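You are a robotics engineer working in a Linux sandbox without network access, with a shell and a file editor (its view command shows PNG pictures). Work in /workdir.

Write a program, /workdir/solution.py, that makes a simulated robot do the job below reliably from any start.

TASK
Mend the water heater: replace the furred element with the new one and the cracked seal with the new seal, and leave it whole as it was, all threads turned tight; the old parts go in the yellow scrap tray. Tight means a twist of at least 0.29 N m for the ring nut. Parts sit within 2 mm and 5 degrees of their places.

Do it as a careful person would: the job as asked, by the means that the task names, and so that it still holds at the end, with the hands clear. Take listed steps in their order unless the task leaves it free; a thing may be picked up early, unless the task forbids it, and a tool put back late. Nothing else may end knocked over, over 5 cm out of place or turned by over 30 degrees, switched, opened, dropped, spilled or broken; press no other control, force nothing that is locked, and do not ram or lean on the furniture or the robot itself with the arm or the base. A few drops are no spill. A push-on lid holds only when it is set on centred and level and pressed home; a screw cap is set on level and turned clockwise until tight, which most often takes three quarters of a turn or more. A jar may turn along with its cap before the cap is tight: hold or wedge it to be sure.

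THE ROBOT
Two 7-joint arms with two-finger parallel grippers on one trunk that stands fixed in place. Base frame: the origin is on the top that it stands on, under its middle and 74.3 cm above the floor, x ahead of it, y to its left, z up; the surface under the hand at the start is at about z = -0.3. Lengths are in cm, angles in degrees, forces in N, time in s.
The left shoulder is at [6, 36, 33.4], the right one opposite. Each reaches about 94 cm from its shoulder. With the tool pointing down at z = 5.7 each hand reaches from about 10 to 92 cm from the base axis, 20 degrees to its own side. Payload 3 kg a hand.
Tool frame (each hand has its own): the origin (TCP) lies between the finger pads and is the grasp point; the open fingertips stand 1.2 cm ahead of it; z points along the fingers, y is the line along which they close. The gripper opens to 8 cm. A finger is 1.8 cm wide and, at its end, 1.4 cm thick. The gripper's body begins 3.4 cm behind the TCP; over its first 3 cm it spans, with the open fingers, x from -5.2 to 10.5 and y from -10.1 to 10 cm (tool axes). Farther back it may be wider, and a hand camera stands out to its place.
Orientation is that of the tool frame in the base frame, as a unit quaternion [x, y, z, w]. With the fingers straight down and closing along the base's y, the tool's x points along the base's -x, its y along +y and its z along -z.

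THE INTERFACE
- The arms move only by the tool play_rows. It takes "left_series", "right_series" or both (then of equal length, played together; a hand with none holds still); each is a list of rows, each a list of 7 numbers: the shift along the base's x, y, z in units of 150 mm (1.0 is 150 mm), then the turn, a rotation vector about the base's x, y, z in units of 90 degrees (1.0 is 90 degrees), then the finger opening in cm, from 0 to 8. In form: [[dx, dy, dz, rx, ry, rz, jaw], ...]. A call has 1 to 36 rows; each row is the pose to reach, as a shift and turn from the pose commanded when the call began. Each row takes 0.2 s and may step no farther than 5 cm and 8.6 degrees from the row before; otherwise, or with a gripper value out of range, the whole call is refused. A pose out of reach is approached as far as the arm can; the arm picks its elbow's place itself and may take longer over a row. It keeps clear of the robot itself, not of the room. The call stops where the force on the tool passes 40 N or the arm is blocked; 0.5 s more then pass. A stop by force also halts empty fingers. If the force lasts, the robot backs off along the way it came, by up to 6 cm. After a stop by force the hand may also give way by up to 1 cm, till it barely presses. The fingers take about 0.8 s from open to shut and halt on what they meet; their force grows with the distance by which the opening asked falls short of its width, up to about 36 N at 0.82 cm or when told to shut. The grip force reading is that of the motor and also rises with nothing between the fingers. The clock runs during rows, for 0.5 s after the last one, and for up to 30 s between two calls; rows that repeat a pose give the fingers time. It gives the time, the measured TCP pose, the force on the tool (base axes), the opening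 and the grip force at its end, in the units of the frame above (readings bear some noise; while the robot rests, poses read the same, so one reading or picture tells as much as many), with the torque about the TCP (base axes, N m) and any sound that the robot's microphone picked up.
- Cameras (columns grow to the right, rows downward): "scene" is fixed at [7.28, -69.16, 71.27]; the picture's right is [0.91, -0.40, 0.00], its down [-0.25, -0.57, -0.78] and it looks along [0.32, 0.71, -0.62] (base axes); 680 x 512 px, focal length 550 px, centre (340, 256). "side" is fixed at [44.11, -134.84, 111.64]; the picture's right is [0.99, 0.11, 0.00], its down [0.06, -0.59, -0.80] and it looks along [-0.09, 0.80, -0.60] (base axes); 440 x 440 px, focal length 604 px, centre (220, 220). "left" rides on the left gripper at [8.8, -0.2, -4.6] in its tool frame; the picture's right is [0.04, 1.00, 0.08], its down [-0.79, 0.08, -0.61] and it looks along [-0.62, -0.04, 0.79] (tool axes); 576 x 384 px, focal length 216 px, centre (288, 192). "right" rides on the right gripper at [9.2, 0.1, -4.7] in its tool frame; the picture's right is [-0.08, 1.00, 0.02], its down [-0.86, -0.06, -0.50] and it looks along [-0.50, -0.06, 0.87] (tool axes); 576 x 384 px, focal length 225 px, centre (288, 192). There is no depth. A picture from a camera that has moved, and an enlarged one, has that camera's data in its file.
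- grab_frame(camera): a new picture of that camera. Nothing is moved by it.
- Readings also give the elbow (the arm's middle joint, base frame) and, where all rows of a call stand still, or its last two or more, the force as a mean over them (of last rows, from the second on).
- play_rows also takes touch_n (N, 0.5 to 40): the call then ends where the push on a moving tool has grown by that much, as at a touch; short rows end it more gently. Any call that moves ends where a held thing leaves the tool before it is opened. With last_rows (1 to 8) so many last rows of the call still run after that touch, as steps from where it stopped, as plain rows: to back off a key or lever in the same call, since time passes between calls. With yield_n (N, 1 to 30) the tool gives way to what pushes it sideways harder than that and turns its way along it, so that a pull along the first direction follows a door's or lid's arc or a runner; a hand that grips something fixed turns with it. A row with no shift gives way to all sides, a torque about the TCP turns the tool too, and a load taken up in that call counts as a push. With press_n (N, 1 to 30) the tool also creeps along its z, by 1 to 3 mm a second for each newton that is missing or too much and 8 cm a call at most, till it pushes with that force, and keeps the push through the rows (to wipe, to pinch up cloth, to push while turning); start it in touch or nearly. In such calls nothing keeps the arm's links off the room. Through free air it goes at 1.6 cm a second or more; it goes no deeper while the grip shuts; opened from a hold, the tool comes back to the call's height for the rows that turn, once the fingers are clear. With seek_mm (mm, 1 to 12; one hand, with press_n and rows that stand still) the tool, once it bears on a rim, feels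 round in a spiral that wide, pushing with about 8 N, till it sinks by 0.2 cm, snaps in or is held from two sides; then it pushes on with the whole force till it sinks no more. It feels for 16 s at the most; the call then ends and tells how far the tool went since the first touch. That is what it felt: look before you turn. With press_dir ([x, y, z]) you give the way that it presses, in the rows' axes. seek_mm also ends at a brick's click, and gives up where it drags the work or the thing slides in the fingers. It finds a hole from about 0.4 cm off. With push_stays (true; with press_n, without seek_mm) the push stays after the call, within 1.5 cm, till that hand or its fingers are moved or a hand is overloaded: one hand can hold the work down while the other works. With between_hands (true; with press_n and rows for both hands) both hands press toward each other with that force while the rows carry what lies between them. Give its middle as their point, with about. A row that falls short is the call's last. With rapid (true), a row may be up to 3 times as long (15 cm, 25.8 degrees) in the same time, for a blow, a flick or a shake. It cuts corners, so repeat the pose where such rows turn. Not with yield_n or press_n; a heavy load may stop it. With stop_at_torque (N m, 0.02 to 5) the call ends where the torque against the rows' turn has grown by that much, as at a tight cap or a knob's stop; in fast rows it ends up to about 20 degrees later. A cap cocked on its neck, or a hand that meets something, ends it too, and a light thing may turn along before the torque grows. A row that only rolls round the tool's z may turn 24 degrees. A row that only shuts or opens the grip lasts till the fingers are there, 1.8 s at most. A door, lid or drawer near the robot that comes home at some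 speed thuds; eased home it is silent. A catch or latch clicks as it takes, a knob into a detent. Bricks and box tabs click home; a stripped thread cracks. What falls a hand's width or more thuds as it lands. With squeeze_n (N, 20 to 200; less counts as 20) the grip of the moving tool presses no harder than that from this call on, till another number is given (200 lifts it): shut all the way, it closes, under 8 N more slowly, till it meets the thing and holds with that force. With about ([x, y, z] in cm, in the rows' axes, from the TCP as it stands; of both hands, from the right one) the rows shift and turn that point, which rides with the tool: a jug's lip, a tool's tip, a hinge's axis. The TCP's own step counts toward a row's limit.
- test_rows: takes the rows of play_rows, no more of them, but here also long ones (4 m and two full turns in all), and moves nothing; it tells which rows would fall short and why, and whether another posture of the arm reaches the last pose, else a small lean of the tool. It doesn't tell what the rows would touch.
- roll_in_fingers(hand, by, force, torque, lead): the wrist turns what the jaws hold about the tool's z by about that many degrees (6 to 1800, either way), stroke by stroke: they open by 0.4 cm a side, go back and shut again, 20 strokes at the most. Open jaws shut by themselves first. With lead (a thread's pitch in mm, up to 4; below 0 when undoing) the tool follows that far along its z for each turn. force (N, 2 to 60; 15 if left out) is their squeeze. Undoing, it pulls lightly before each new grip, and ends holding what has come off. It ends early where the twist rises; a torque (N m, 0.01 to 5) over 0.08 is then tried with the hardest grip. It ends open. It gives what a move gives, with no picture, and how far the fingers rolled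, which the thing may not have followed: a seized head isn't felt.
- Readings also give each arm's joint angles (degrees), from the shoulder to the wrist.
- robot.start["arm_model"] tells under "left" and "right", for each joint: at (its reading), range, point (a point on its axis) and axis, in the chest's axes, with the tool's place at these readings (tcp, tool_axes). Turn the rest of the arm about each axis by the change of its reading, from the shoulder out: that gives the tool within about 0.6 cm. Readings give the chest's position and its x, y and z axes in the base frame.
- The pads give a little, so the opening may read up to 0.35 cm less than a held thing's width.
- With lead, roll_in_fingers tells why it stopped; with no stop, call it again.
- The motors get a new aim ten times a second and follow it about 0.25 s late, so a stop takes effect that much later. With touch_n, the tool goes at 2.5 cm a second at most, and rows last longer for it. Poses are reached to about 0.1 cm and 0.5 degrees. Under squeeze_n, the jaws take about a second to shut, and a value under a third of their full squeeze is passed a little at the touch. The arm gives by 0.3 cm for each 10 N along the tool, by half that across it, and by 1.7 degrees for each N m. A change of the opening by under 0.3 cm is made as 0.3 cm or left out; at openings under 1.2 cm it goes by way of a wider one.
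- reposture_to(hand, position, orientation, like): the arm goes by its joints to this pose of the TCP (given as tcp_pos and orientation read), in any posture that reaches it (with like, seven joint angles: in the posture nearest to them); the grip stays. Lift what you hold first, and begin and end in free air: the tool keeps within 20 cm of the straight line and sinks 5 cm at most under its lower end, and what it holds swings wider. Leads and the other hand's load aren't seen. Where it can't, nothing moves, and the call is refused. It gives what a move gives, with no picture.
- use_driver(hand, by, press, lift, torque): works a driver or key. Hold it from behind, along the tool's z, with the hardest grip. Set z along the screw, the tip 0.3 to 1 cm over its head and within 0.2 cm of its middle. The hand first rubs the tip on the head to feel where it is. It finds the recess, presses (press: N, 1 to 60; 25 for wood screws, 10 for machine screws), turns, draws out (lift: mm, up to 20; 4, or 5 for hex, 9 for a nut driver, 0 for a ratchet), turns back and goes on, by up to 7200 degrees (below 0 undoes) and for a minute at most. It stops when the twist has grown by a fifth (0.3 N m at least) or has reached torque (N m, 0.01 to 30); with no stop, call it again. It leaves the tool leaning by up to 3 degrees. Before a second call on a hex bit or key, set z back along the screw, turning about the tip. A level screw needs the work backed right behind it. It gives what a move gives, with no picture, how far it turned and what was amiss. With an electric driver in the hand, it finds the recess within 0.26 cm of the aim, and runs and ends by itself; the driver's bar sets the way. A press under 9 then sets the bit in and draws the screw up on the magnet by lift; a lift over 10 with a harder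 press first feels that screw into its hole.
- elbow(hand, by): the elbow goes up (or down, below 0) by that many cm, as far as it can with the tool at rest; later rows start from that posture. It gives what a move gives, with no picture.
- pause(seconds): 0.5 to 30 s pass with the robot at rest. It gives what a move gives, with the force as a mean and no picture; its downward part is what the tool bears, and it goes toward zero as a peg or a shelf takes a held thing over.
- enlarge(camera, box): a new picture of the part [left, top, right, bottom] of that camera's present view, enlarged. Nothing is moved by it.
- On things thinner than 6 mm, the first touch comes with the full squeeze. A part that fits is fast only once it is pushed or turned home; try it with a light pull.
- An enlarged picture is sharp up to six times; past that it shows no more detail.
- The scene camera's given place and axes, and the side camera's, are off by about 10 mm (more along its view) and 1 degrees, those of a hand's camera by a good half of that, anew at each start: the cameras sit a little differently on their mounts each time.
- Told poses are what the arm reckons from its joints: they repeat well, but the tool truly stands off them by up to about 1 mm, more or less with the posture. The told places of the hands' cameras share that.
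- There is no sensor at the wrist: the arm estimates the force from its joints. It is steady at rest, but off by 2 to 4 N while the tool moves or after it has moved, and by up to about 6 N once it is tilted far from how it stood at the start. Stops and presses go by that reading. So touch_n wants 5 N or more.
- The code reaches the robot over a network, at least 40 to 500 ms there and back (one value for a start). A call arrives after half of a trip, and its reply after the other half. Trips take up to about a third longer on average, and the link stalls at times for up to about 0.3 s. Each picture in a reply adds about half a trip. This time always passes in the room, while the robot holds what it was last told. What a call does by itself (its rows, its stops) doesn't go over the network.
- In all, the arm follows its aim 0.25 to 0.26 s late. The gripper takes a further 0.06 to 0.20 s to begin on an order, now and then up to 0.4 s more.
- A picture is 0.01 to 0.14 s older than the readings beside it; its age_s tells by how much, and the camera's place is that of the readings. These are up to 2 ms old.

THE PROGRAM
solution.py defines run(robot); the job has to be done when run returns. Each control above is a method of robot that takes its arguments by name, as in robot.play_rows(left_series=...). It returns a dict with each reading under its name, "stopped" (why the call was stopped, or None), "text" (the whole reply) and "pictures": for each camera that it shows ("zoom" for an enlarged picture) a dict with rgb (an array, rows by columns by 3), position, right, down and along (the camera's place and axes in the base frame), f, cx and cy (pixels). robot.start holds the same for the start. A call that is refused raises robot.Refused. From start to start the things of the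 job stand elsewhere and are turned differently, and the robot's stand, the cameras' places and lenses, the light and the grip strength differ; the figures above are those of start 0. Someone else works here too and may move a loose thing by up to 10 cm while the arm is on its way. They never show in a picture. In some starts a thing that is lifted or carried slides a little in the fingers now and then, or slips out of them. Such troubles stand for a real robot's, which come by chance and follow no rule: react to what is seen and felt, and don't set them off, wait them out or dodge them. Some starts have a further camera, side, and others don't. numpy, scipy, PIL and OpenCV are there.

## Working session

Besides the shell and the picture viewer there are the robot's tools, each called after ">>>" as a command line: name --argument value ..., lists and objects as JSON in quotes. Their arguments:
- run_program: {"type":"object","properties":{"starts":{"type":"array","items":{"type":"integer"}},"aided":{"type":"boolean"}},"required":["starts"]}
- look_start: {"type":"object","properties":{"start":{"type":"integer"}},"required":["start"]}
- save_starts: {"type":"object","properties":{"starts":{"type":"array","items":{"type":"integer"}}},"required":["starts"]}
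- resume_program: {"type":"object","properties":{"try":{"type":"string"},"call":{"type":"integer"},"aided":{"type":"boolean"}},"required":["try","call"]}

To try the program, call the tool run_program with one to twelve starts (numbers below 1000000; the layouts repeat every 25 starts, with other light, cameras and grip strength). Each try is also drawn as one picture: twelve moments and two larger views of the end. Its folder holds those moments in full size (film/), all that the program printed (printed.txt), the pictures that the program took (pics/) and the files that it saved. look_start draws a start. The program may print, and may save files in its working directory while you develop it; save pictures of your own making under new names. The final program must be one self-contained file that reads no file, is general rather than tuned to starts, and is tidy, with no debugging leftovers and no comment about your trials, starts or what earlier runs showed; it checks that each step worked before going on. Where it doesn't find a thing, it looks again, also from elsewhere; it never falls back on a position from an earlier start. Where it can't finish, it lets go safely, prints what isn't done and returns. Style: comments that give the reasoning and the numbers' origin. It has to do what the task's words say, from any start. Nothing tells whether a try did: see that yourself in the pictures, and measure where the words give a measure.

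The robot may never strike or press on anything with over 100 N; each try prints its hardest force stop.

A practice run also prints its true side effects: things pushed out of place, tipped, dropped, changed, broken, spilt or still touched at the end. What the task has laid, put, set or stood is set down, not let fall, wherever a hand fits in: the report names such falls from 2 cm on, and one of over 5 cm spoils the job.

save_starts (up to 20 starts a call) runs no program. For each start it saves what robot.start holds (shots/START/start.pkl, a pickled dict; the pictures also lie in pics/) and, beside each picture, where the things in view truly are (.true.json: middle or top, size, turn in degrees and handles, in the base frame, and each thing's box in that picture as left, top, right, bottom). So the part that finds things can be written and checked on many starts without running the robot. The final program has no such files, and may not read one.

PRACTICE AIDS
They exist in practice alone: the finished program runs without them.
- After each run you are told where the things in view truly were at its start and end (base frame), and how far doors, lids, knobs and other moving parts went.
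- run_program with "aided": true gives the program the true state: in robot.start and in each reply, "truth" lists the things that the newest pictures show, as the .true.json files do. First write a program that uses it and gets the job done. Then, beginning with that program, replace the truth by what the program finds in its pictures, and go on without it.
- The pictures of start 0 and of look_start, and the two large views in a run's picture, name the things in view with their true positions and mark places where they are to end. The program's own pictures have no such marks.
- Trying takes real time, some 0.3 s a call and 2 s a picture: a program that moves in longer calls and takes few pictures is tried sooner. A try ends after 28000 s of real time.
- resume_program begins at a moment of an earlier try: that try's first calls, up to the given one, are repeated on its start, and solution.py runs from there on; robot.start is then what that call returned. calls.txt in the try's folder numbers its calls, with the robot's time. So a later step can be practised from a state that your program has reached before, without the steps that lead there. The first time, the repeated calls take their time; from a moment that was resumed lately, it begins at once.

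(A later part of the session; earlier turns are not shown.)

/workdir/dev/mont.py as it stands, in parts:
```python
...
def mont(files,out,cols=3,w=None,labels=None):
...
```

>>> run_program --starts '[114,115,116,117,118,119,120,121,122,123,124,20]' --aided true

```text
start 114: the program ran to its end; ended at 76 s after 44 calls; force stops 0; side effects: none; picture: runs/022_start114/film.png
truly, at the start (base frame, cm): new seal middle [31.1, -23.4, 0.4], turned -143.0 degrees; new element middle [48.7, -11.5, 6.0], turned -179.0 degrees; ring nut middle [35.0, -6.9, 12.0], turned -94.0 degrees; furred element middle [35.0, -6.9, 10.5], turned -94.0 degrees; yellow scrap tray top [35.3, 17.1, 0.3], turned -90.0 degrees; leaflet middle [60.7, 22.6, 14.2], turned -97.0 degrees; yellow scrap tray middle [35.3, 17.1, 1.4], turned -90.0 degrees; element stand middle [42.1, -31.9, 4.5], turned -75.0 degrees
truly, at the end (base frame, cm): new seal middle [31.1, -23.4, 0.4], turned -143.0 degrees; new element middle [48.7, -11.5, 6.0], turned -179.0 degrees; ring nut middle [35.0, -6.9, 12.0], turned -94.0 degrees; furred element middle [35.0, -6.9, 10.5], turned -94.0 degrees; yellow scrap tray top [35.3, 17.1, 0.3], turned -90.0 degrees; element stand middle [42.1, -31.9, 4.5], turned -75.0 degrees; yellow scrap tray middle [35.3, 17.1, 1.4], turned -90.0 degrees; leaflet middle [60.7, 22.6, 14.2], turned -97.0 degrees

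start 115: the program ran to its end; ended at 59 s after 44 calls; force stops 0; side effects: none; picture: runs/022_start115/film.png
truly, at the start (base frame, cm): new seal middle [23.2, 8.3, -0.4], turned 57.0 degrees; new element middle [55.6, -23.3, 5.0], turned 136.0 degrees; ring nut middle [36.1, 0.6, 10.8], turned -94.0 degrees; furred element middle [36.1, 0.6, 9.3], turned -94.0 degrees; yellow scrap tray top [30.9, 22.6, -0.5], turned -94.0 degrees; leaflet middle [58.7, 29.0, 11.5], turned -91.0 degrees; element stand middle [39.8, -17.1, 3.6], turned -120.0 degrees; yellow scrap tray middle [30.9, 22.6, 0.5], turned -94.0 degrees
truly, at the end (base frame, cm): new seal middle [23.2, 8.3, -0.4], turned 57.0 degrees; new element middle [55.6, -23.3, 5.0], turned 136.0 degrees; ring nut middle [36.1, 0.6, 10.8], turned -94.0 degrees; furred element middle [36.1, 0.6, 9.3], turned -94.0 degrees; yellow scrap tray top [30.9, 22.6, -0.5], turned -94.0 degrees; element stand middle [39.8, -17.1, 3.6], turned -120.0 degrees; yellow scrap tray middle [30.9, 22.6, 0.5], turned -94.0 degrees; leaflet middle [58.7, 29.0, 11.5], turned -91.0 degrees

start 116: the program ran to its end; ended at 86 s after 44 calls; force stops 0; side effects: none; picture: runs/022_start116/film.png
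truly, at the start (base frame, cm): new seal middle [27.9, -8.5, -0.1], turned 64.0 degrees; new element middle [47.1, -15.1, 5.5], turned -144.0 degrees; ring nut middle [35.9, 0.0, 11.4], turned -96.0 degrees; furred element middle [35.9, 0.0, 9.9], turned -96.0 degrees; yellow scrap tray top [34.2, 18.4, -0.2], turned -93.0 degrees; leaflet middle [63.3, 22.2, 12.5], turned -99.0 degrees; yellow scrap tray middle [34.2, 18.4, 0.8], turned -93.0 degrees; element stand middle [34.7, -22.2, 4.0], turned -54.0 degrees
truly, at the end (base frame, cm): new seal middle [27.9, -8.5, -0.1], turned 64.0 degrees; new element middle [47.1, -15.1, 5.5], turned -144.0 degrees; ring nut middle [35.9, 0.0, 11.4], turned -96.0 degrees; furred element middle [35.9, 0.0, 9.9], turned -96.0 degrees; yellow scrap tray top [34.2, 18.4, -0.2], turned -93.0 degrees; yellow scrap tray middle [34.2, 18.4, 0.8], turned -93.0 degrees; element stand middle [34.7, -22.2, 4.0], turned -54.0 degrees; leaflet middle [63.3, 22.2, 12.5], turned -99.0 degrees

start 117: the program ran to its end; ended at 71 s after 44 calls; force stops 0; side effects: none; picture: runs/022_start117/film.png
truly, at the start (base frame, cm): new seal middle [19.9, -12.7, 0.0], turned 46.0 degrees; new element middle [47.8, -14.9, 5.6], turned -89.0 degrees; ring nut middle [30.3, -1.7, 11.7], turned -96.0 degrees; furred element middle [30.3, -1.7, 10.2], turned -96.0 degrees; yellow scrap tray top [28.2, 17.0, -0.1], turned -84.0 degrees; leaflet middle [56.3, 31.3, 12.5], turned -99.0 degrees; element stand middle [39.3, -20.8, 4.1], turned -102.0 degrees
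truly, at the end (base frame, cm): new seal middle [19.9, -12.7, 0.0], turned 46.0 degrees; new element middle [47.8, -14.9, 5.6], turned -89.0 degrees; ring nut middle [30.3, -1.7, 11.7], turned -96.0 degrees; furred element middle [30.3, -1.7, 10.2], turned -96.0 degrees; yellow scrap tray top [28.2, 17.0, -0.1], turned -84.0 degrees; yellow scrap tray middle [28.2, 17.0, 1.1], turned -84.0 degrees; element stand middle [39.3, -20.8, 4.1], turned -102.0 degrees; leaflet middle [56.3, 31.3, 12.5], turned -99.0 degrees

start 118: the program ran to its end; ended at 63 s after 44 calls; force stops 0; side effects: none; picture: runs/022_start118/film.png
truly, at the start (base frame, cm): new seal middle [17.6, -18.4, -0.1], turned 79.0 degrees; new element middle [47.5, 2.7, 5.5], turned -148.0 degrees; ring nut middle [36.1, 7.1, 11.5], turned -83.0 degrees; furred element middle [36.1, 7.1, 10.0], turned -83.0 degrees; yellow scrap tray top [30.0, 28.2, -0.2], turned -91.0 degrees; leaflet middle [60.4, 35.0, 13.3], turned -84.0 degrees; element stand middle [45.2, -8.5, 4.0], turned -126.0 degrees
truly, at the end (base frame, cm): new seal middle [17.6, -18.4, -0.1], turned 79.0 degrees; new element middle [47.5, 2.7, 5.5], turned -148.0 degrees; ring nut middle [36.1, 7.1, 11.5], turned -83.0 degrees; furred element middle [36.1, 7.1, 10.0], turned -83.0 degrees; yellow scrap tray top [30.0, 28.2, -0.2], turned -91.0 degrees; element stand middle [45.2, -8.5, 4.0], turned -126.0 degrees; yellow scrap tray middle [30.0, 28.2, 1.0], turned -91.0 degrees; leaflet middle [60.4, 35.0, 13.3], turned -84.0 degrees

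start 119: the program ran to its end; ended at 60 s after 44 calls; force stops 0; side effects: none; picture: runs/022_start119/film.png
truly, at the start (base frame, cm): new seal middle [16.1, -20.5, -0.1], turned 161.0 degrees; new element middle [43.6, -19.6, 1.7], turned -141.0 degrees; ring nut middle [26.8, -9.5, 11.9], turned -95.0 degrees; furred element middle [26.8, -9.5, 10.4], turned -95.0 degrees; yellow scrap tray top [24.5, 19.4, -0.2], turned -111.0 degrees; leaflet middle [50.9, 24.4, 12.9], turned -94.0 degrees; element stand middle [27.1, -30.6, 4.2], turned -18.0 degrees; yellow scrap tray middle [24.5, 19.4, 0.9], turned -111.0 degrees
truly, at the end (base frame, cm): new seal middle [16.1, -20.5, -0.1], turned 161.0 degrees; new element middle [43.6, -19.6, 1.7], turned -141.0 degrees; ring nut middle [26.8, -9.5, 11.9], turned -95.0 degrees; furred element middle [26.8, -9.5, 10.4], turned -95.0 degrees; yellow scrap tray top [24.5, 19.4, -0.2], turned -111.0 degrees; element stand middle [27.1, -30.6, 4.2], turned -18.0 degrees; yellow scrap tray middle [24.5, 19.4, 0.9], turned -111.0 degrees; leaflet middle [50.9, 24.4, 12.9], turned -94.0 degrees

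start 120: the program ran to its end; ended at 60 s after 44 calls; force stops 0; side effects: none; picture: runs/022_start120/film.png
truly, at the start (base frame, cm): new seal middle [25.2, -1.9, 0.3], turned -100.0 degrees; new element middle [24.7, -22.1, 5.5], turned -125.0 degrees; ring nut middle [32.4, 0.1, 11.0], turned -90.0 degrees; furred element middle [32.4, 0.1, 9.6], turned -90.0 degrees; yellow scrap tray top [27.3, 19.0, 0.2], turned -92.0 degrees; leaflet middle [58.5, 28.8, 13.8], turned -88.0 degrees; element stand middle [45.5, -7.7, 4.1], turned -82.0 degrees; yellow scrap tray middle [27.3, 19.0, 1.3], turned -92.0 degrees
truly, at the end (base frame, cm): new seal middle [25.2, -1.9, 0.3], turned -100.0 degrees; new element middle [24.7, -22.1, 5.5], turned -125.0 degrees; ring nut middle [32.4, 0.1, 11.0], turned -90.0 degrees; furred element middle [32.4, 0.1, 9.6], turned -90.0 degrees; yellow scrap tray top [27.3, 19.0, 0.2], turned -92.0 degrees; element stand middle [45.5, -7.7, 4.1], turned -82.0 degrees; yellow scrap tray middle [27.3, 19.0, 1.3], turned -92.0 degrees; leaflet middle [58.5, 28.8, 13.8], turned -88.0 degrees

start 121: the program ran to its end; ended at 59 s after 43 calls; force stops 0; side effects: none; picture: runs/022_start121/film.png
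truly, at the start (base frame, cm): new seal middle [16.7, 4.2, 0.4], turned 32.0 degrees; new element middle [30.6, 12.1, 6.9], turned 15.0 degrees; ring nut middle [32.6, 4.9, 12.2], turned -94.0 degrees; furred element middle [32.6, 4.9, 10.6], turned -94.0 degrees; yellow scrap tray top [23.9, 27.5, 0.3], turned -102.0 degrees; leaflet middle [57.5, 22.8, 13.6], turned -99.0 degrees
truly, at the end (base frame, cm): new seal middle [16.7, 4.2, 0.4], turned 32.0 degrees; new element middle [30.6, 12.1, 6.9], turned 15.0 degrees; ring nut middle [32.6, 4.9, 12.2], turned -94.0 degrees; furred element middle [32.6, 4.9, 10.6], turned -94.0 degrees; yellow scrap tray top [23.9, 27.5, 0.3], turned -102.0 degrees; element stand middle [41.2, -14.7, 4.6], turned -117.0 degrees; yellow scrap tray middle [23.9, 27.5, 1.4], turned -102.0 degrees; leaflet middle [57.5, 22.8, 13.6], turned -99.0 degrees
element stand 'element stand'

start 122: the program ran to its end; ended at 75 s after 44 calls; force stops 0; side effects: none; picture: runs/022_start122/film.png
truly, at the start (base frame, cm): new seal middle [51.4, -7.0, -0.5], turned -24.0 degrees; new element middle [23.9, -11.4, 5.4], turned 127.0 degrees; ring nut middle [34.5, -1.8, 11.6], turned -84.0 degrees; furred element middle [34.5, -1.8, 10.0], turned -84.0 degrees; yellow scrap tray top [21.0, 16.1, -0.6], turned -101.0 degrees; leaflet middle [55.5, 26.6, 13.3], turned -76.0 degrees; element stand middle [33.5, -18.8, 3.8], turned -139.0 degrees
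truly, at the end (base frame, cm): new seal middle [51.4, -7.0, -0.5], turned -24.0 degrees; new element middle [23.9, -11.4, 5.4], turned 127.0 degrees; ring nut middle [34.5, -1.8, 11.6], turned -84.0 degrees; furred element middle [34.5, -1.8, 10.0], turned -84.0 degrees; yellow scrap tray top [21.0, 16.1, -0.6], turned -101.0 degrees; element stand middle [33.5, -18.8, 3.8], turned -139.0 degrees; yellow scrap tray middle [21.0, 16.1, 0.6], turned -101.0 degrees; leaflet middle [55.5, 26.6, 13.3], turned -76.0 degrees

start 123: the program ran to its end; ended at 63 s after 44 calls; force stops 0; side effects: none; picture: runs/022_start123/film.png
truly, at the start (base frame, cm): new seal middle [28.5, 12.6, -0.4], turned 151.0 degrees; new element middle [52.7, -19.5, 4.7], turned -79.0 degrees; ring nut middle [34.6, 6.5, 10.2], turned -95.0 degrees; furred element middle [34.6, 6.5, 8.8], turned -95.0 degrees; yellow scrap tray top [33.1, 30.1, -0.4], turned -102.0 degrees; leaflet middle [59.8, 28.1, 13.4], turned -94.0 degrees; element stand middle [35.6, -17.0, 3.4], turned -161.0 degrees; yellow scrap tray middle [33.1, 30.1, 0.6], turned -102.0 degrees
truly, at the end (base frame, cm): new seal middle [28.5, 12.6, -0.4], turned 151.0 degrees; new element middle [52.7, -19.5, 4.7], turned -79.0 degrees; ring nut middle [34.6, 6.5, 10.2], turned -95.0 degrees; furred element middle [34.6, 6.5, 8.8], turned -95.0 degrees; yellow scrap tray top [33.1, 30.1, -0.4], turned -102.0 degrees; element stand middle [35.6, -17.0, 3.4], turned -161.0 degrees; yellow scrap tray middle [33.1, 30.1, 0.6], turned -102.0 degrees; leaflet middle [59.8, 28.1, 13.4], turned -94.0 degrees

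start 124: the program ran to its end; ended at 58 s after 44 calls; force stops 0; side effects: none; picture: runs/022_start124/film.png
truly, at the start (base frame, cm): new seal middle [29.6, -3.4, -0.5], turned -123.0 degrees; new element middle [29.1, -15.9, 5.3], turned -2.0 degrees; ring nut middle [35.2, 9.2, 11.4], turned -88.0 degrees; furred element middle [35.2, 9.2, 9.9], turned -88.0 degrees; yellow scrap tray top [28.4, 38.1, -0.6], turned -133.0 degrees; leaflet middle [57.6, 35.8, 12.5], turned -82.0 degrees; yellow scrap tray middle [28.4, 38.1, 0.5], turned -133.0 degrees; element stand middle [44.0, -9.3, 3.7], turned -47.0 degrees
truly, at the end (base frame, cm): new seal middle [29.6, -3.4, -0.5], turned -123.0 degrees; new element middle [29.1, -15.9, 5.3], turned -2.0 degrees; ring nut middle [35.2, 9.2, 11.4], turned -88.0 degrees; furred element middle [35.2, 9.2, 9.9], turned -88.0 degrees; yellow scrap tray top [28.4, 38.1, -0.6], turned -133.0 degrees; element stand middle [44.0, -9.3, 3.7], turned -47.0 degrees; yellow scrap tray middle [28.4, 38.1, 0.5], turned -133.0 degrees; leaflet middle [57.6, 35.8, 12.5], turned -82.0 degrees

start 20: the program ran to its end; ended at 69 s after 44 calls; force stops 0; side effects: none; picture: runs/022_start20/film.png
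truly, at the start (base frame, cm): new seal middle [25.2, -1.9, 0.3], turned -100.0 degrees; new element middle [24.7, -22.1, 5.5], turned -125.0 degrees; ring nut middle [32.4, 0.1, 11.0], turned -90.0 degrees; furred element middle [32.4, 0.1, 9.6], turned -90.0 degrees; yellow scrap tray top [27.3, 19.0, 0.2], turned -92.0 degrees; leaflet middle [58.5, 28.8, 13.8], turned -88.0 degrees; element stand middle [45.5, -7.7, 4.1], turned -82.0 degrees
truly, at the end (base frame, cm): new seal middle [25.2, -1.9, 0.3], turned -100.0 degrees; new element middle [24.7, -22.1, 5.5], turned -125.0 degrees; ring nut middle [32.4, 0.1, 11.0], turned -90.0 degrees; furred element middle [32.4, 0.1, 9.6], turned -90.0 degrees; yellow scrap tray top [27.3, 19.0, 0.2], turned -92.0 degrees; element stand middle [45.5, -7.7, 4.1], turned -82.0 degrees; yellow scrap tray middle [27.3, 19.0, 1.3], turned -92.0 degrees; leaflet middle [58.5, 28.8, 13.8], turned -88.0 degrees
```

```bash
cd /workdir && ls && cat dev/base.py && cat dev/collect.py && cat dev/mont.py
```

```text
dev
pics
runs
shots
solution.py
start0
import numpy as np, cv2, pickle
from scipy.spatial.transform import Rotation as Rot
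DOWN = Rot.from_quat([0, 1, 0, 0])
def down(yaw=0.0, tilt=0.0):
    return Rot.from_euler('z', yaw, degrees=True) * DOWN * Rot.from_euler('y', tilt, degrees=True)

class Arm:
    def __init__(s, robot, name):
        s.r, s.n = robot, name; s.side = 1 if name == 'left' else -1
        s.sync(robot.start); s.jaw = min(8, robot.start[name + '_finger_gap']); s.quiet = False
    def sync(s, rep):
        s.rep = rep
        s.p = np.array(rep[s.n + '_tcp_pos'], float); s.R = Rot.from_quat(rep[s.n + '_orientation'])
    def split(s, p, R):
        q = (R * DOWN.inv()).as_quat(); yaw = np.degrees(2 * np.arctan2(q[2], q[3]))
        mid = np.degrees(np.arctan2(p[1] - 36 * s.side, p[0] - 6)) - 45 * s.side
        yaw = (yaw - mid + 180) % 360 - 180 + mid
        return yaw, (down(yaw).inv() * R).as_rotvec(degrees=True)
    def rows(s, p, R, step):
        y0, s0 = s.split(s.p, s.R); y1, s1 = s.split(p, R)
        n = max(1, int(np.ceil(max(np.linalg.norm(p - s.p) / step, np.hypot(y1 - y0, np.linalg.norm(s1 - s0)) / 8.3))))
        n = min(n, 33)
        out = []; prev = np.zeros(3)
        for k in range(1, n + 1):
            t = k / n
            rv = (down(y0 + t * (y1 - y0)) * Rot.from_rotvec(s0 + t * (s1 - s0), degrees=True) * s.R.inv()).as_rotvec(degrees=True)
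            out.append(list((p - s.p) * t / 15) + list(rv / 90) + [s.jaw])
        return out
    def move(s, p=None, R=None, jaw=None, step=4.0, hold=0, **kw):
        p = s.p if p is None else np.array(p, float); R = s.R if R is None else R
        if jaw is not None: s.jaw = jaw
        rows = s.rows(p, R, step); rows += [rows[-1]] * hold
        rep = s.r.play_rows(**{s.n + '_series': rows}, **kw)
        s.sync(rep); s.m = s.p; s.mR = s.R
        odd = [k for k in rep if 'reach' in k or 'sound' in k or 'heard' in k]
        if not s.quiet or odd or rep['stopped']:
            print(s.n[0], np.round(p, 2), '->', s.p, 'F', rep[s.n + '_force'], 'Tz', rep[s.n + '_ft_torque'][2], 'gap', rep[s.n + '_finger_gap'], rep[s.n + '_finger_force'], (rep['stopped'] or '')[:70], 'q', np.round(rep[s.n+'_joint angles']).astype(int), [(k, rep[k]) for k in odd])
        if not rep['stopped'] and not odd and 'press_n' not in kw: s.p, s.R = p, R
        if any('reach' in k for k in odd): raise RuntimeError('short')
        return rep
    def test(s, p, R):
        return s.r.test_rows(**{s.n + '_series': s.rows(np.array(p, float), R, 4)})['text']
    def posture(s, p, R):
        az = np.degrees(np.arctan2(p[1] - 36 * s.side, p[0] - 6)); yaw, _ = s.split(p, R)
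        r = s.r.reposture_to(hand=s.n, position=list(p), orientation=list(R.as_quat()), like=[-s.side * az, 0, 0, 120, 0, 60, s.side * (yaw - az)]); s.sync(r)
        print('posture', s.n, s.p, np.round(r[s.n+'_joint angles']).astype(int), r[s.n + '_elbow'])
def short(r, hand='right'):
    other = 'left' if hand == 'right' else 'right'
    print(' | '.join(l.replace(hand + '_','') for l in r['text'].split('\n') if not l.startswith((other, 'chest', hand + '_elbow'))))
def tr(robot, names=('ring nut','furred element','cracked seal'), cam='scene'):
    r = robot.grab_frame(camera=cam)
    print([(t['name'], t['centre'], t['yaw'], t['tilt'], t['foot_top_z']) for t in r['truth'] if t['name'] in names])
    return {t['name']: t for t in r['truth']}
def zoom_at(robot, cam, pic, P, half):
    d = np.array(P) - pic['position']; z = d @ pic['along']
    u = pic['cx'] + pic['f'] * (d @ pic['right']) / z; v = pic['cy'] + pic['f'] * (d @ pic['down']) / z; h = pic['f'] * half / z
    H, W = pic['rgb'].shape[:2]
    return robot.enlarge(camera=cam, box=[int(max(0, u - h)), int(max(0, v - h)), int(min(W, u + h)), int(min(H, v + h))])
import numpy as np, cv2, pickle
from scipy.spatial.transform import Rotation as Rot
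DOWN = Rot.from_quat([0, 1, 0, 0])
def down(yaw=0.0, tilt=0.0):
    return Rot.from_euler('z', yaw, degrees=True) * DOWN * Rot.from_euler('y', tilt, degrees=True)

class Arm:
    def __init__(s, robot, name):
        s.r, s.n = robot, name; s.side = 1 if name == 'left' else -1
        s.sync(robot.start); s.jaw = min(8, robot.start[name + '_finger_gap']); s.quiet = False
    def sync(s, rep):
        s.rep = rep
        s.p = np.array(rep[s.n + '_tcp_pos'], float); s.R = Rot.from_quat(rep[s.n + '_orientation'])
    def split(s, p, R):
        q = (R * DOWN.inv()).as_quat(); yaw = np.degrees(2 * np.arctan2(q[2], q[3]))
        mid = np.degrees(np.arctan2(p[1] - 36 * s.side, p[0] - 6)) - 45 * s.side
        yaw = (yaw - mid + 180) % 360 - 180 + mid
        return yaw, (down(yaw).inv() * R).as_rotvec(degrees=True)
    def rows(s, p, R, step):
        y0, s0 = s.split(s.p, s.R); y1, s1 = s.split(p, R)
        n = max(1, int(np.ceil(max(np.linalg.norm(p - s.p) / step, np.hypot(y1 - y0, np.linalg.norm(s1 - s0)) / 8.3))))
        n = min(n, 33)
        out = []; prev = np.zeros(3)
        for k in range(1, n + 1):
            t = k / n
            rv = (down(y0 + t * (y1 - y0)) * Rot.from_rotvec(s0 + t * (s1 - s0), degrees=True) * s.R.inv()).as_rotvec(degrees=True)
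            out.append(list((p - s.p) * t / 15) + list(rv / 90) + [s.jaw])
        return out
    def move(s, p=None, R=None, jaw=None, step=4.0, hold=0, **kw):
        p = s.p if p is None else np.array(p, float); R = s.R if R is None else R
        if jaw is not None: s.jaw = jaw
        rows = s.rows(p, R, step); rows += [rows[-1]] * hold
        rep = s.r.play_rows(**{s.n + '_series': rows}, **kw)
        s.sync(rep); s.m = s.p; s.mR = s.R
        odd = [k for k in rep if 'reach' in k or 'sound' in k or 'heard' in k]
        if not s.quiet or odd or rep['stopped']:
            print(s.n[0], np.round(p, 2), '->', s.p, 'F', rep[s.n + '_force'], 'Tz', rep[s.n + '_ft_torque'][2], 'gap', rep[s.n + '_finger_gap'], rep[s.n + '_finger_force'], (rep['stopped'] or '')[:70], 'q', np.round(rep[s.n+'_joint angles']).astype(int), [(k, rep[k]) for k in odd])
        if not rep['stopped'] and not odd and 'press_n' not in kw: s.p, s.R = p, R
        if any('reach' in k for k in odd): raise RuntimeError('short')
        return rep
    def test(s, p, R):
        return s.r.test_rows(**{s.n + '_series': s.rows(np.array(p, float), R, 4)})['text']
    def posture(s, p, R):
        az = np.degrees(np.arctan2(p[1] - 36 * s.side, p[0] - 6)); yaw, _ = s.split(p, R)
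        r = s.r.reposture_to(hand=s.n, position=list(p), orientation=list(R.as_quat()), like=[-s.side * az, 0, 0, 120, 0, 60, s.side * (yaw - az)]); s.sync(r)
        print('posture', s.n, s.p, np.round(r[s.n+'_joint angles']).astype(int), r[s.n + '_elbow'])
def short(r, hand='right'):
    other = 'left' if hand == 'right' else 'right'
    print(' | '.join(l.replace(hand + '_','') for l in r['text'].split('\n') if not l.startswith((other, 'chest', hand + '_elbow'))))
def tr(robot, names=('ring nut','furred element','cracked seal'), cam='scene'):
    r = robot.grab_frame(camera=cam)
    print([(t['name'], t['centre'], t['yaw'], t['tilt'], t['foot_top_z']) for t in r['truth'] if t['name'] in names])
    return {t['name']: t for t in r['truth']}
def zoom_at(robot, cam, pic, P, half):
    d = np.array(P) - pic['position']; z = d @ pic['along']
    u = pic['cx'] + pic['f'] * (d @ pic['right']) / z; v = pic['cy'] + pic['f'] * (d @ pic['down']) / z; h = pic['f'] * half / z
    H, W = pic['rgb'].shape[:2]
    return robot.enlarge(camera=cam, box=[int(max(0, u - h)), int(max(0, v - h)), int(min(W, u + h)), int(min(H, v + h))])
def run(robot):
    a = Arm(robot, 'right'); b = Arm(robot, 'left'); a.quiet = b.quiet = True
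    T = {t['name']: t for t in robot.start['truth']}
    D = []
    mount = {}
    for h in (a, b):
        p = robot.start['pictures'][h.n]; al = h.R.inv().apply(p['along'])
        mount[h.n] = (h.R.inv().apply(p['position'] - h.p), np.degrees(np.arctan2(-al[0], al[2])))
    def keep(tag, h, r, key):
        T.update({t['name']: t for t in r['truth'] if 'centre' in t or t['name'] not in T})
        D.append(dict(tag=tag, hand=h.n, pic=r['pictures'][key], p=h.m.copy(), q=h.mR.as_quat(), joints=h.rep[h.n + '_joint angles']))
        return r['pictures'][key]
    def zoom(tag, h, P, half):
        base = robot.start['pictures'][h.n]; R0 = Rot.from_quat(robot.start[h.n + '_orientation']); Q = h.mR * R0.inv()
        pic = dict(base, position=h.m + h.mR.apply(mount[h.n][0]), right=Q.apply(base['right']), down=Q.apply(base['down']), along=Q.apply(base['along']))
        keep(tag, h, zoom_at(robot, h.n, pic, P, half), 'zoom')
    def park(h):
        h.move([h.p[0], h.p[1], max(h.p[2], 45)]); h.move([40, 36 * h.side, 68], down(0))
    def heater(h):
        c = np.array(T['ring nut']['centre'])
        for yaw, tilt, dz, dx in ((0, 20, 22, 0), (0, 0, 9, 0), (-90 * h.side, 0, 9, 0), (-170 * h.side, 10, 12, 3), (-90 * h.side, 25, 12, 0), (30 * h.side, -10, 9, 0)):
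            R = down(yaw, tilt)
            h.move(c + R.apply([-dx, 0, -dz]), R, hold=1)
            zoom('heater', h, c - [0, 0, 4], 12)
            if h.n == 'right' and tilt == 0: zoom('nut', h, c + [0, 0, 1], 5)
    park(b)
    a.move([a.p[0], a.p[1], 45])
    for cam in ([26, 12, 55], [26, -16, 55], [54, -6, 52]):
        R = down(180 if cam[0] > 40 else 0, mount['right'][1] - (20 if cam[0] > 40 else 10))
        a.move(cam - R.apply(mount['right'][0]), R, hold=1)
        keep('survey', a, robot.grab_frame(camera='right'), 'right')
        if cam[1] < 0:
            for n, half in (('new seal', 5), ('new element', 9), ('element stand', 8)):
                try: zoom(n, a, T[n]['centre'], half)
                except Exception as e: print(n, e)
    heater(a); park(a); b.move([38, 10, 45]); heater(b)
    pickle.dump(dict(D=D, T=T), open('data.pkl', 'wb'))
import sys,cv2,numpy as np
def mont(files,out,cols=3,w=None,labels=None):
    ims=[cv2.imread(f) if isinstance(f,str) else f for f in files]
    if w: ims=[cv2.resize(i,(w,int(i.shape[0]*w/i.shape[1])),interpolation=cv2.INTER_AREA if w<i.shape[1] else cv2.INTER_CUBIC) for i in ims]
    H=max(i.shape[0] for i in ims);W=max(i.shape[1] for i in ims)
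    rows=(len(ims)+cols-1)//cols
    M=np.zeros((rows*H,cols*W,3),np.uint8)
    for k,i in enumerate(ims):
        i=i.copy()
        lab=labels[k] if labels else (files[k][-34:] if isinstance(files[k],str) else str(k))
        cv2.putText(i,lab,(3,14),0,0.45,(0,255,255),1)
        M[k//cols*H:k//cols*H+i.shape[0],k%cols*W:k%cols*W+i.shape[1]]=i
    cv2.imwrite(out,M)
if __name__=='__main__':
    mont(sys.argv[4:],sys.argv[1],int(sys.argv[2]),int(sys.argv[3]) or None)
```

```bash
cd /workdir && ls runs | tr '\n' ' ' && echo && ls runs/022_start114 runs/022_start114/pics && cat shots/0/pics/000_right.true.json | head -c 4000; df -h /workdir | tail -1
```

```text
003_start0 004_start0 005_start0 006_start0 007_start0 008_start0 009_start0 010_start0 011_start0 012_start0 013_start0 014_start0 015_start0 016_start0 017_start0 018_start0 019_start0 020_start0 020_start9 021_start101 021_start102 021_start103 021_start104 021_start105 021_start106 021_start107 021_start108 021_start110 021_start111 021_start112 021_start113 022_start114 022_start115 022_start116 022_start117 022_start118 022_start119 022_start120 022_start121 022_start122 022_start123 022_start124 022_start20 
runs/022_start114:
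calls.txt
data.pkl
film
film.png
pics
printed.txt
solution.py

runs/022_start114/pics:
000_left.json
000_left.png
000_right.json
000_right.png
000_scene.json
000_scene.png
000_side.json
000_side.png
006_right.json
006_right.png
009_right.json
009_right.png
010_zoom.json
010_zoom.png
011_zoom.json
011_zoom.png
012_zoom.json
012_zoom.png
015_right.json
015_right.png
016_zoom.json
016_zoom.png
017_zoom.json
017_zoom.png
018_zoom.json
018_zoom.png
021_zoom.json
021_zoom.png
023_zoom.json
023_zoom.png
024_zoom.json
024_zoom.png
027_zoom.json
027_zoom.png
028_zoom.json
028_zoom.png
030_zoom.json
030_zoom.png
033_zoom.json
033_zoom.png
035_zoom.json
035_zoom.png
042_zoom.json
042_zoom.png
045_zoom.json
045_zoom.png
048_zoom.json
048_zoom.png
050_zoom.json
050_zoom.png
053_zoom.json
053_zoom.png
055_zoom.json
055_zoom.png
{"time_s": 0.0, "things": [{"name": "new seal", "centre": [21.3, -27.7, 0.1], "size": [4.8, 4.8, 0.9], "yaw": -154.0, "tilt": 0, "foot_top_z": [-0.3, 0.6]}, {"name": "new element", "centre": [24.3, -16.7, 5.7], "size": [4.7, 4.7, 12.0], "yaw": 133.0, "tilt": 0, "foot_top_z": [-0.3, 11.6]}, {"name": "ring nut", "centre": [34.1, 2.6, 11.6], "size": [5.9, 5.9, 3.2], "yaw": -91.0, "tilt": 0, "foot_top_z": [10.0, 13.1]}, {"name": "furred element", "centre": [34.1, 2.6, 10.1], "size": [4.7, 4.7, 12.0], "yaw": -91.0, "tilt": 0, "foot_top_z": [4.1, 16.0]}, {"name": "yellow scrap tray", "top": [28.9, 22.1, 0.1], "size": [15.7, 17.8], "yaw": -80.0}, {"name": "leaflet", "centre": [57.1, 29.4, 13.2], "size": [42.7, 19.6, 27.0], "yaw": -84.0, "tilt": 0, "foot_top_z": [-0.3, 26.7], "box": [494, 0, 576, 139]}, {"name": "element stand", "centre": [44.1, -21.7, 4.2], "size": [8.2, 8.2, 9.0], "yaw": -4.0, "tilt": 0, "foot_top_z": [-0.3, 8.7], "box": [306, 0, 351, 14]}]}/dev/vda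        252G  2.4G   79G   3% /
```

View /workdir/start0/pics/000_scene.png

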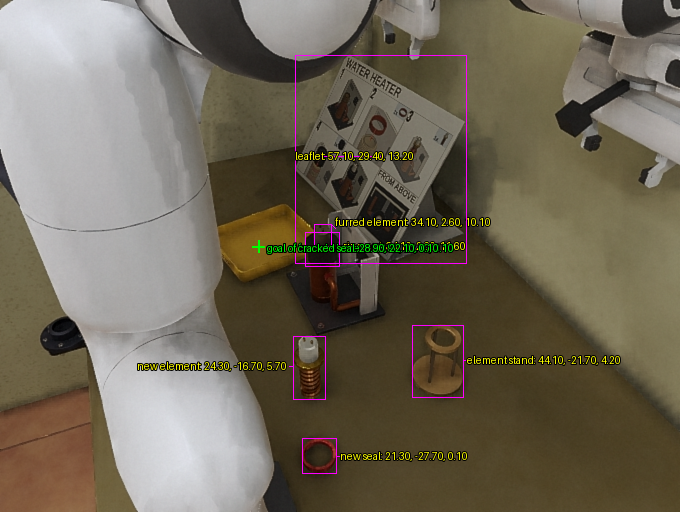

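```bash
cd /workdir && cat > dev/data.py <<'EOF'
import pickle, glob, numpy as np
def runs():
    fs = sorted(glob.glob('/workdir/runs/02[12]_start*/data.pkl')) + sorted(glob.glob('/workdir/runs/020_start*/data.pkl'))
    return fs
def load(f):
    return pickle.load(open(f,'rb'))
EOF
python3 - <<'EOF'
import sys; sys.path.insert(0,'dev')
from data import *; from mont import mont
import cv2
fs=runs()
ims=[];lab=[]
for f in fs[:4]:
    d=load(f)
    for x in d['D']:
        if x['tag']=='survey': ims.append(x['pic']['rgb'][:,:,::-1]); lab.append(f[-22:-9])
mont(ims,'/tmp/m.png',3,None,lab)
print(d['T'])
EOF
```

```text
{'new seal': {'name': 'new seal', 'centre': [20.8, 4.9, 0.2], 'size': [5.1, 5.1, 1.0], 'yaw': -166.0, 'tilt': 0, 'foot_top_z': [-0.3, 0.7]}, 'new element': {'name': 'new element', 'centre': [32.0, -28.8, 6.0], 'size': [4.9, 4.9, 12.6], 'yaw': -151.0, 'tilt': 0, 'foot_top_z': [-0.3, 12.3]}, 'ring nut': {'name': 'ring nut', 'centre': [33.2, 2.8, 12.2], 'size': [6.3, 6.3, 3.3], 'yaw': -95.0, 'tilt': 0, 'foot_top_z': [10.5, 13.9]}, 'furred element': {'name': 'furred element', 'centre': [33.2, 2.8, 10.6], 'size': [4.9, 4.9, 12.6], 'yaw': -95.0, 'tilt': 0, 'foot_top_z': [4.3, 17.0]}, 'yellow scrap tray': {'name': 'yellow scrap tray', 'centre': [35.7, 22.7, 1.2], 'size': [16.9, 18.1, 2.9], 'yaw': -96.0, 'tilt': 0, 'foot_top_z': [-0.3, 2.6]}, 'leaflet': {'name': 'leaflet', 'centre': [63.7, 34.0, 14.1], 'size': [45.5, 20.8, 28.7], 'yaw': -95.0, 'tilt': 0, 'foot_top_z': [-0.3, 28.4]}, 'element stand': {'name': 'element stand', 'centre': [34.6, -12.2, 4.4], 'size': [8.6, 8.6, 9.5], 'yaw': -111.0, 'tilt': 0, 'foot_top_z': [-0.3, 9.2]}}
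```

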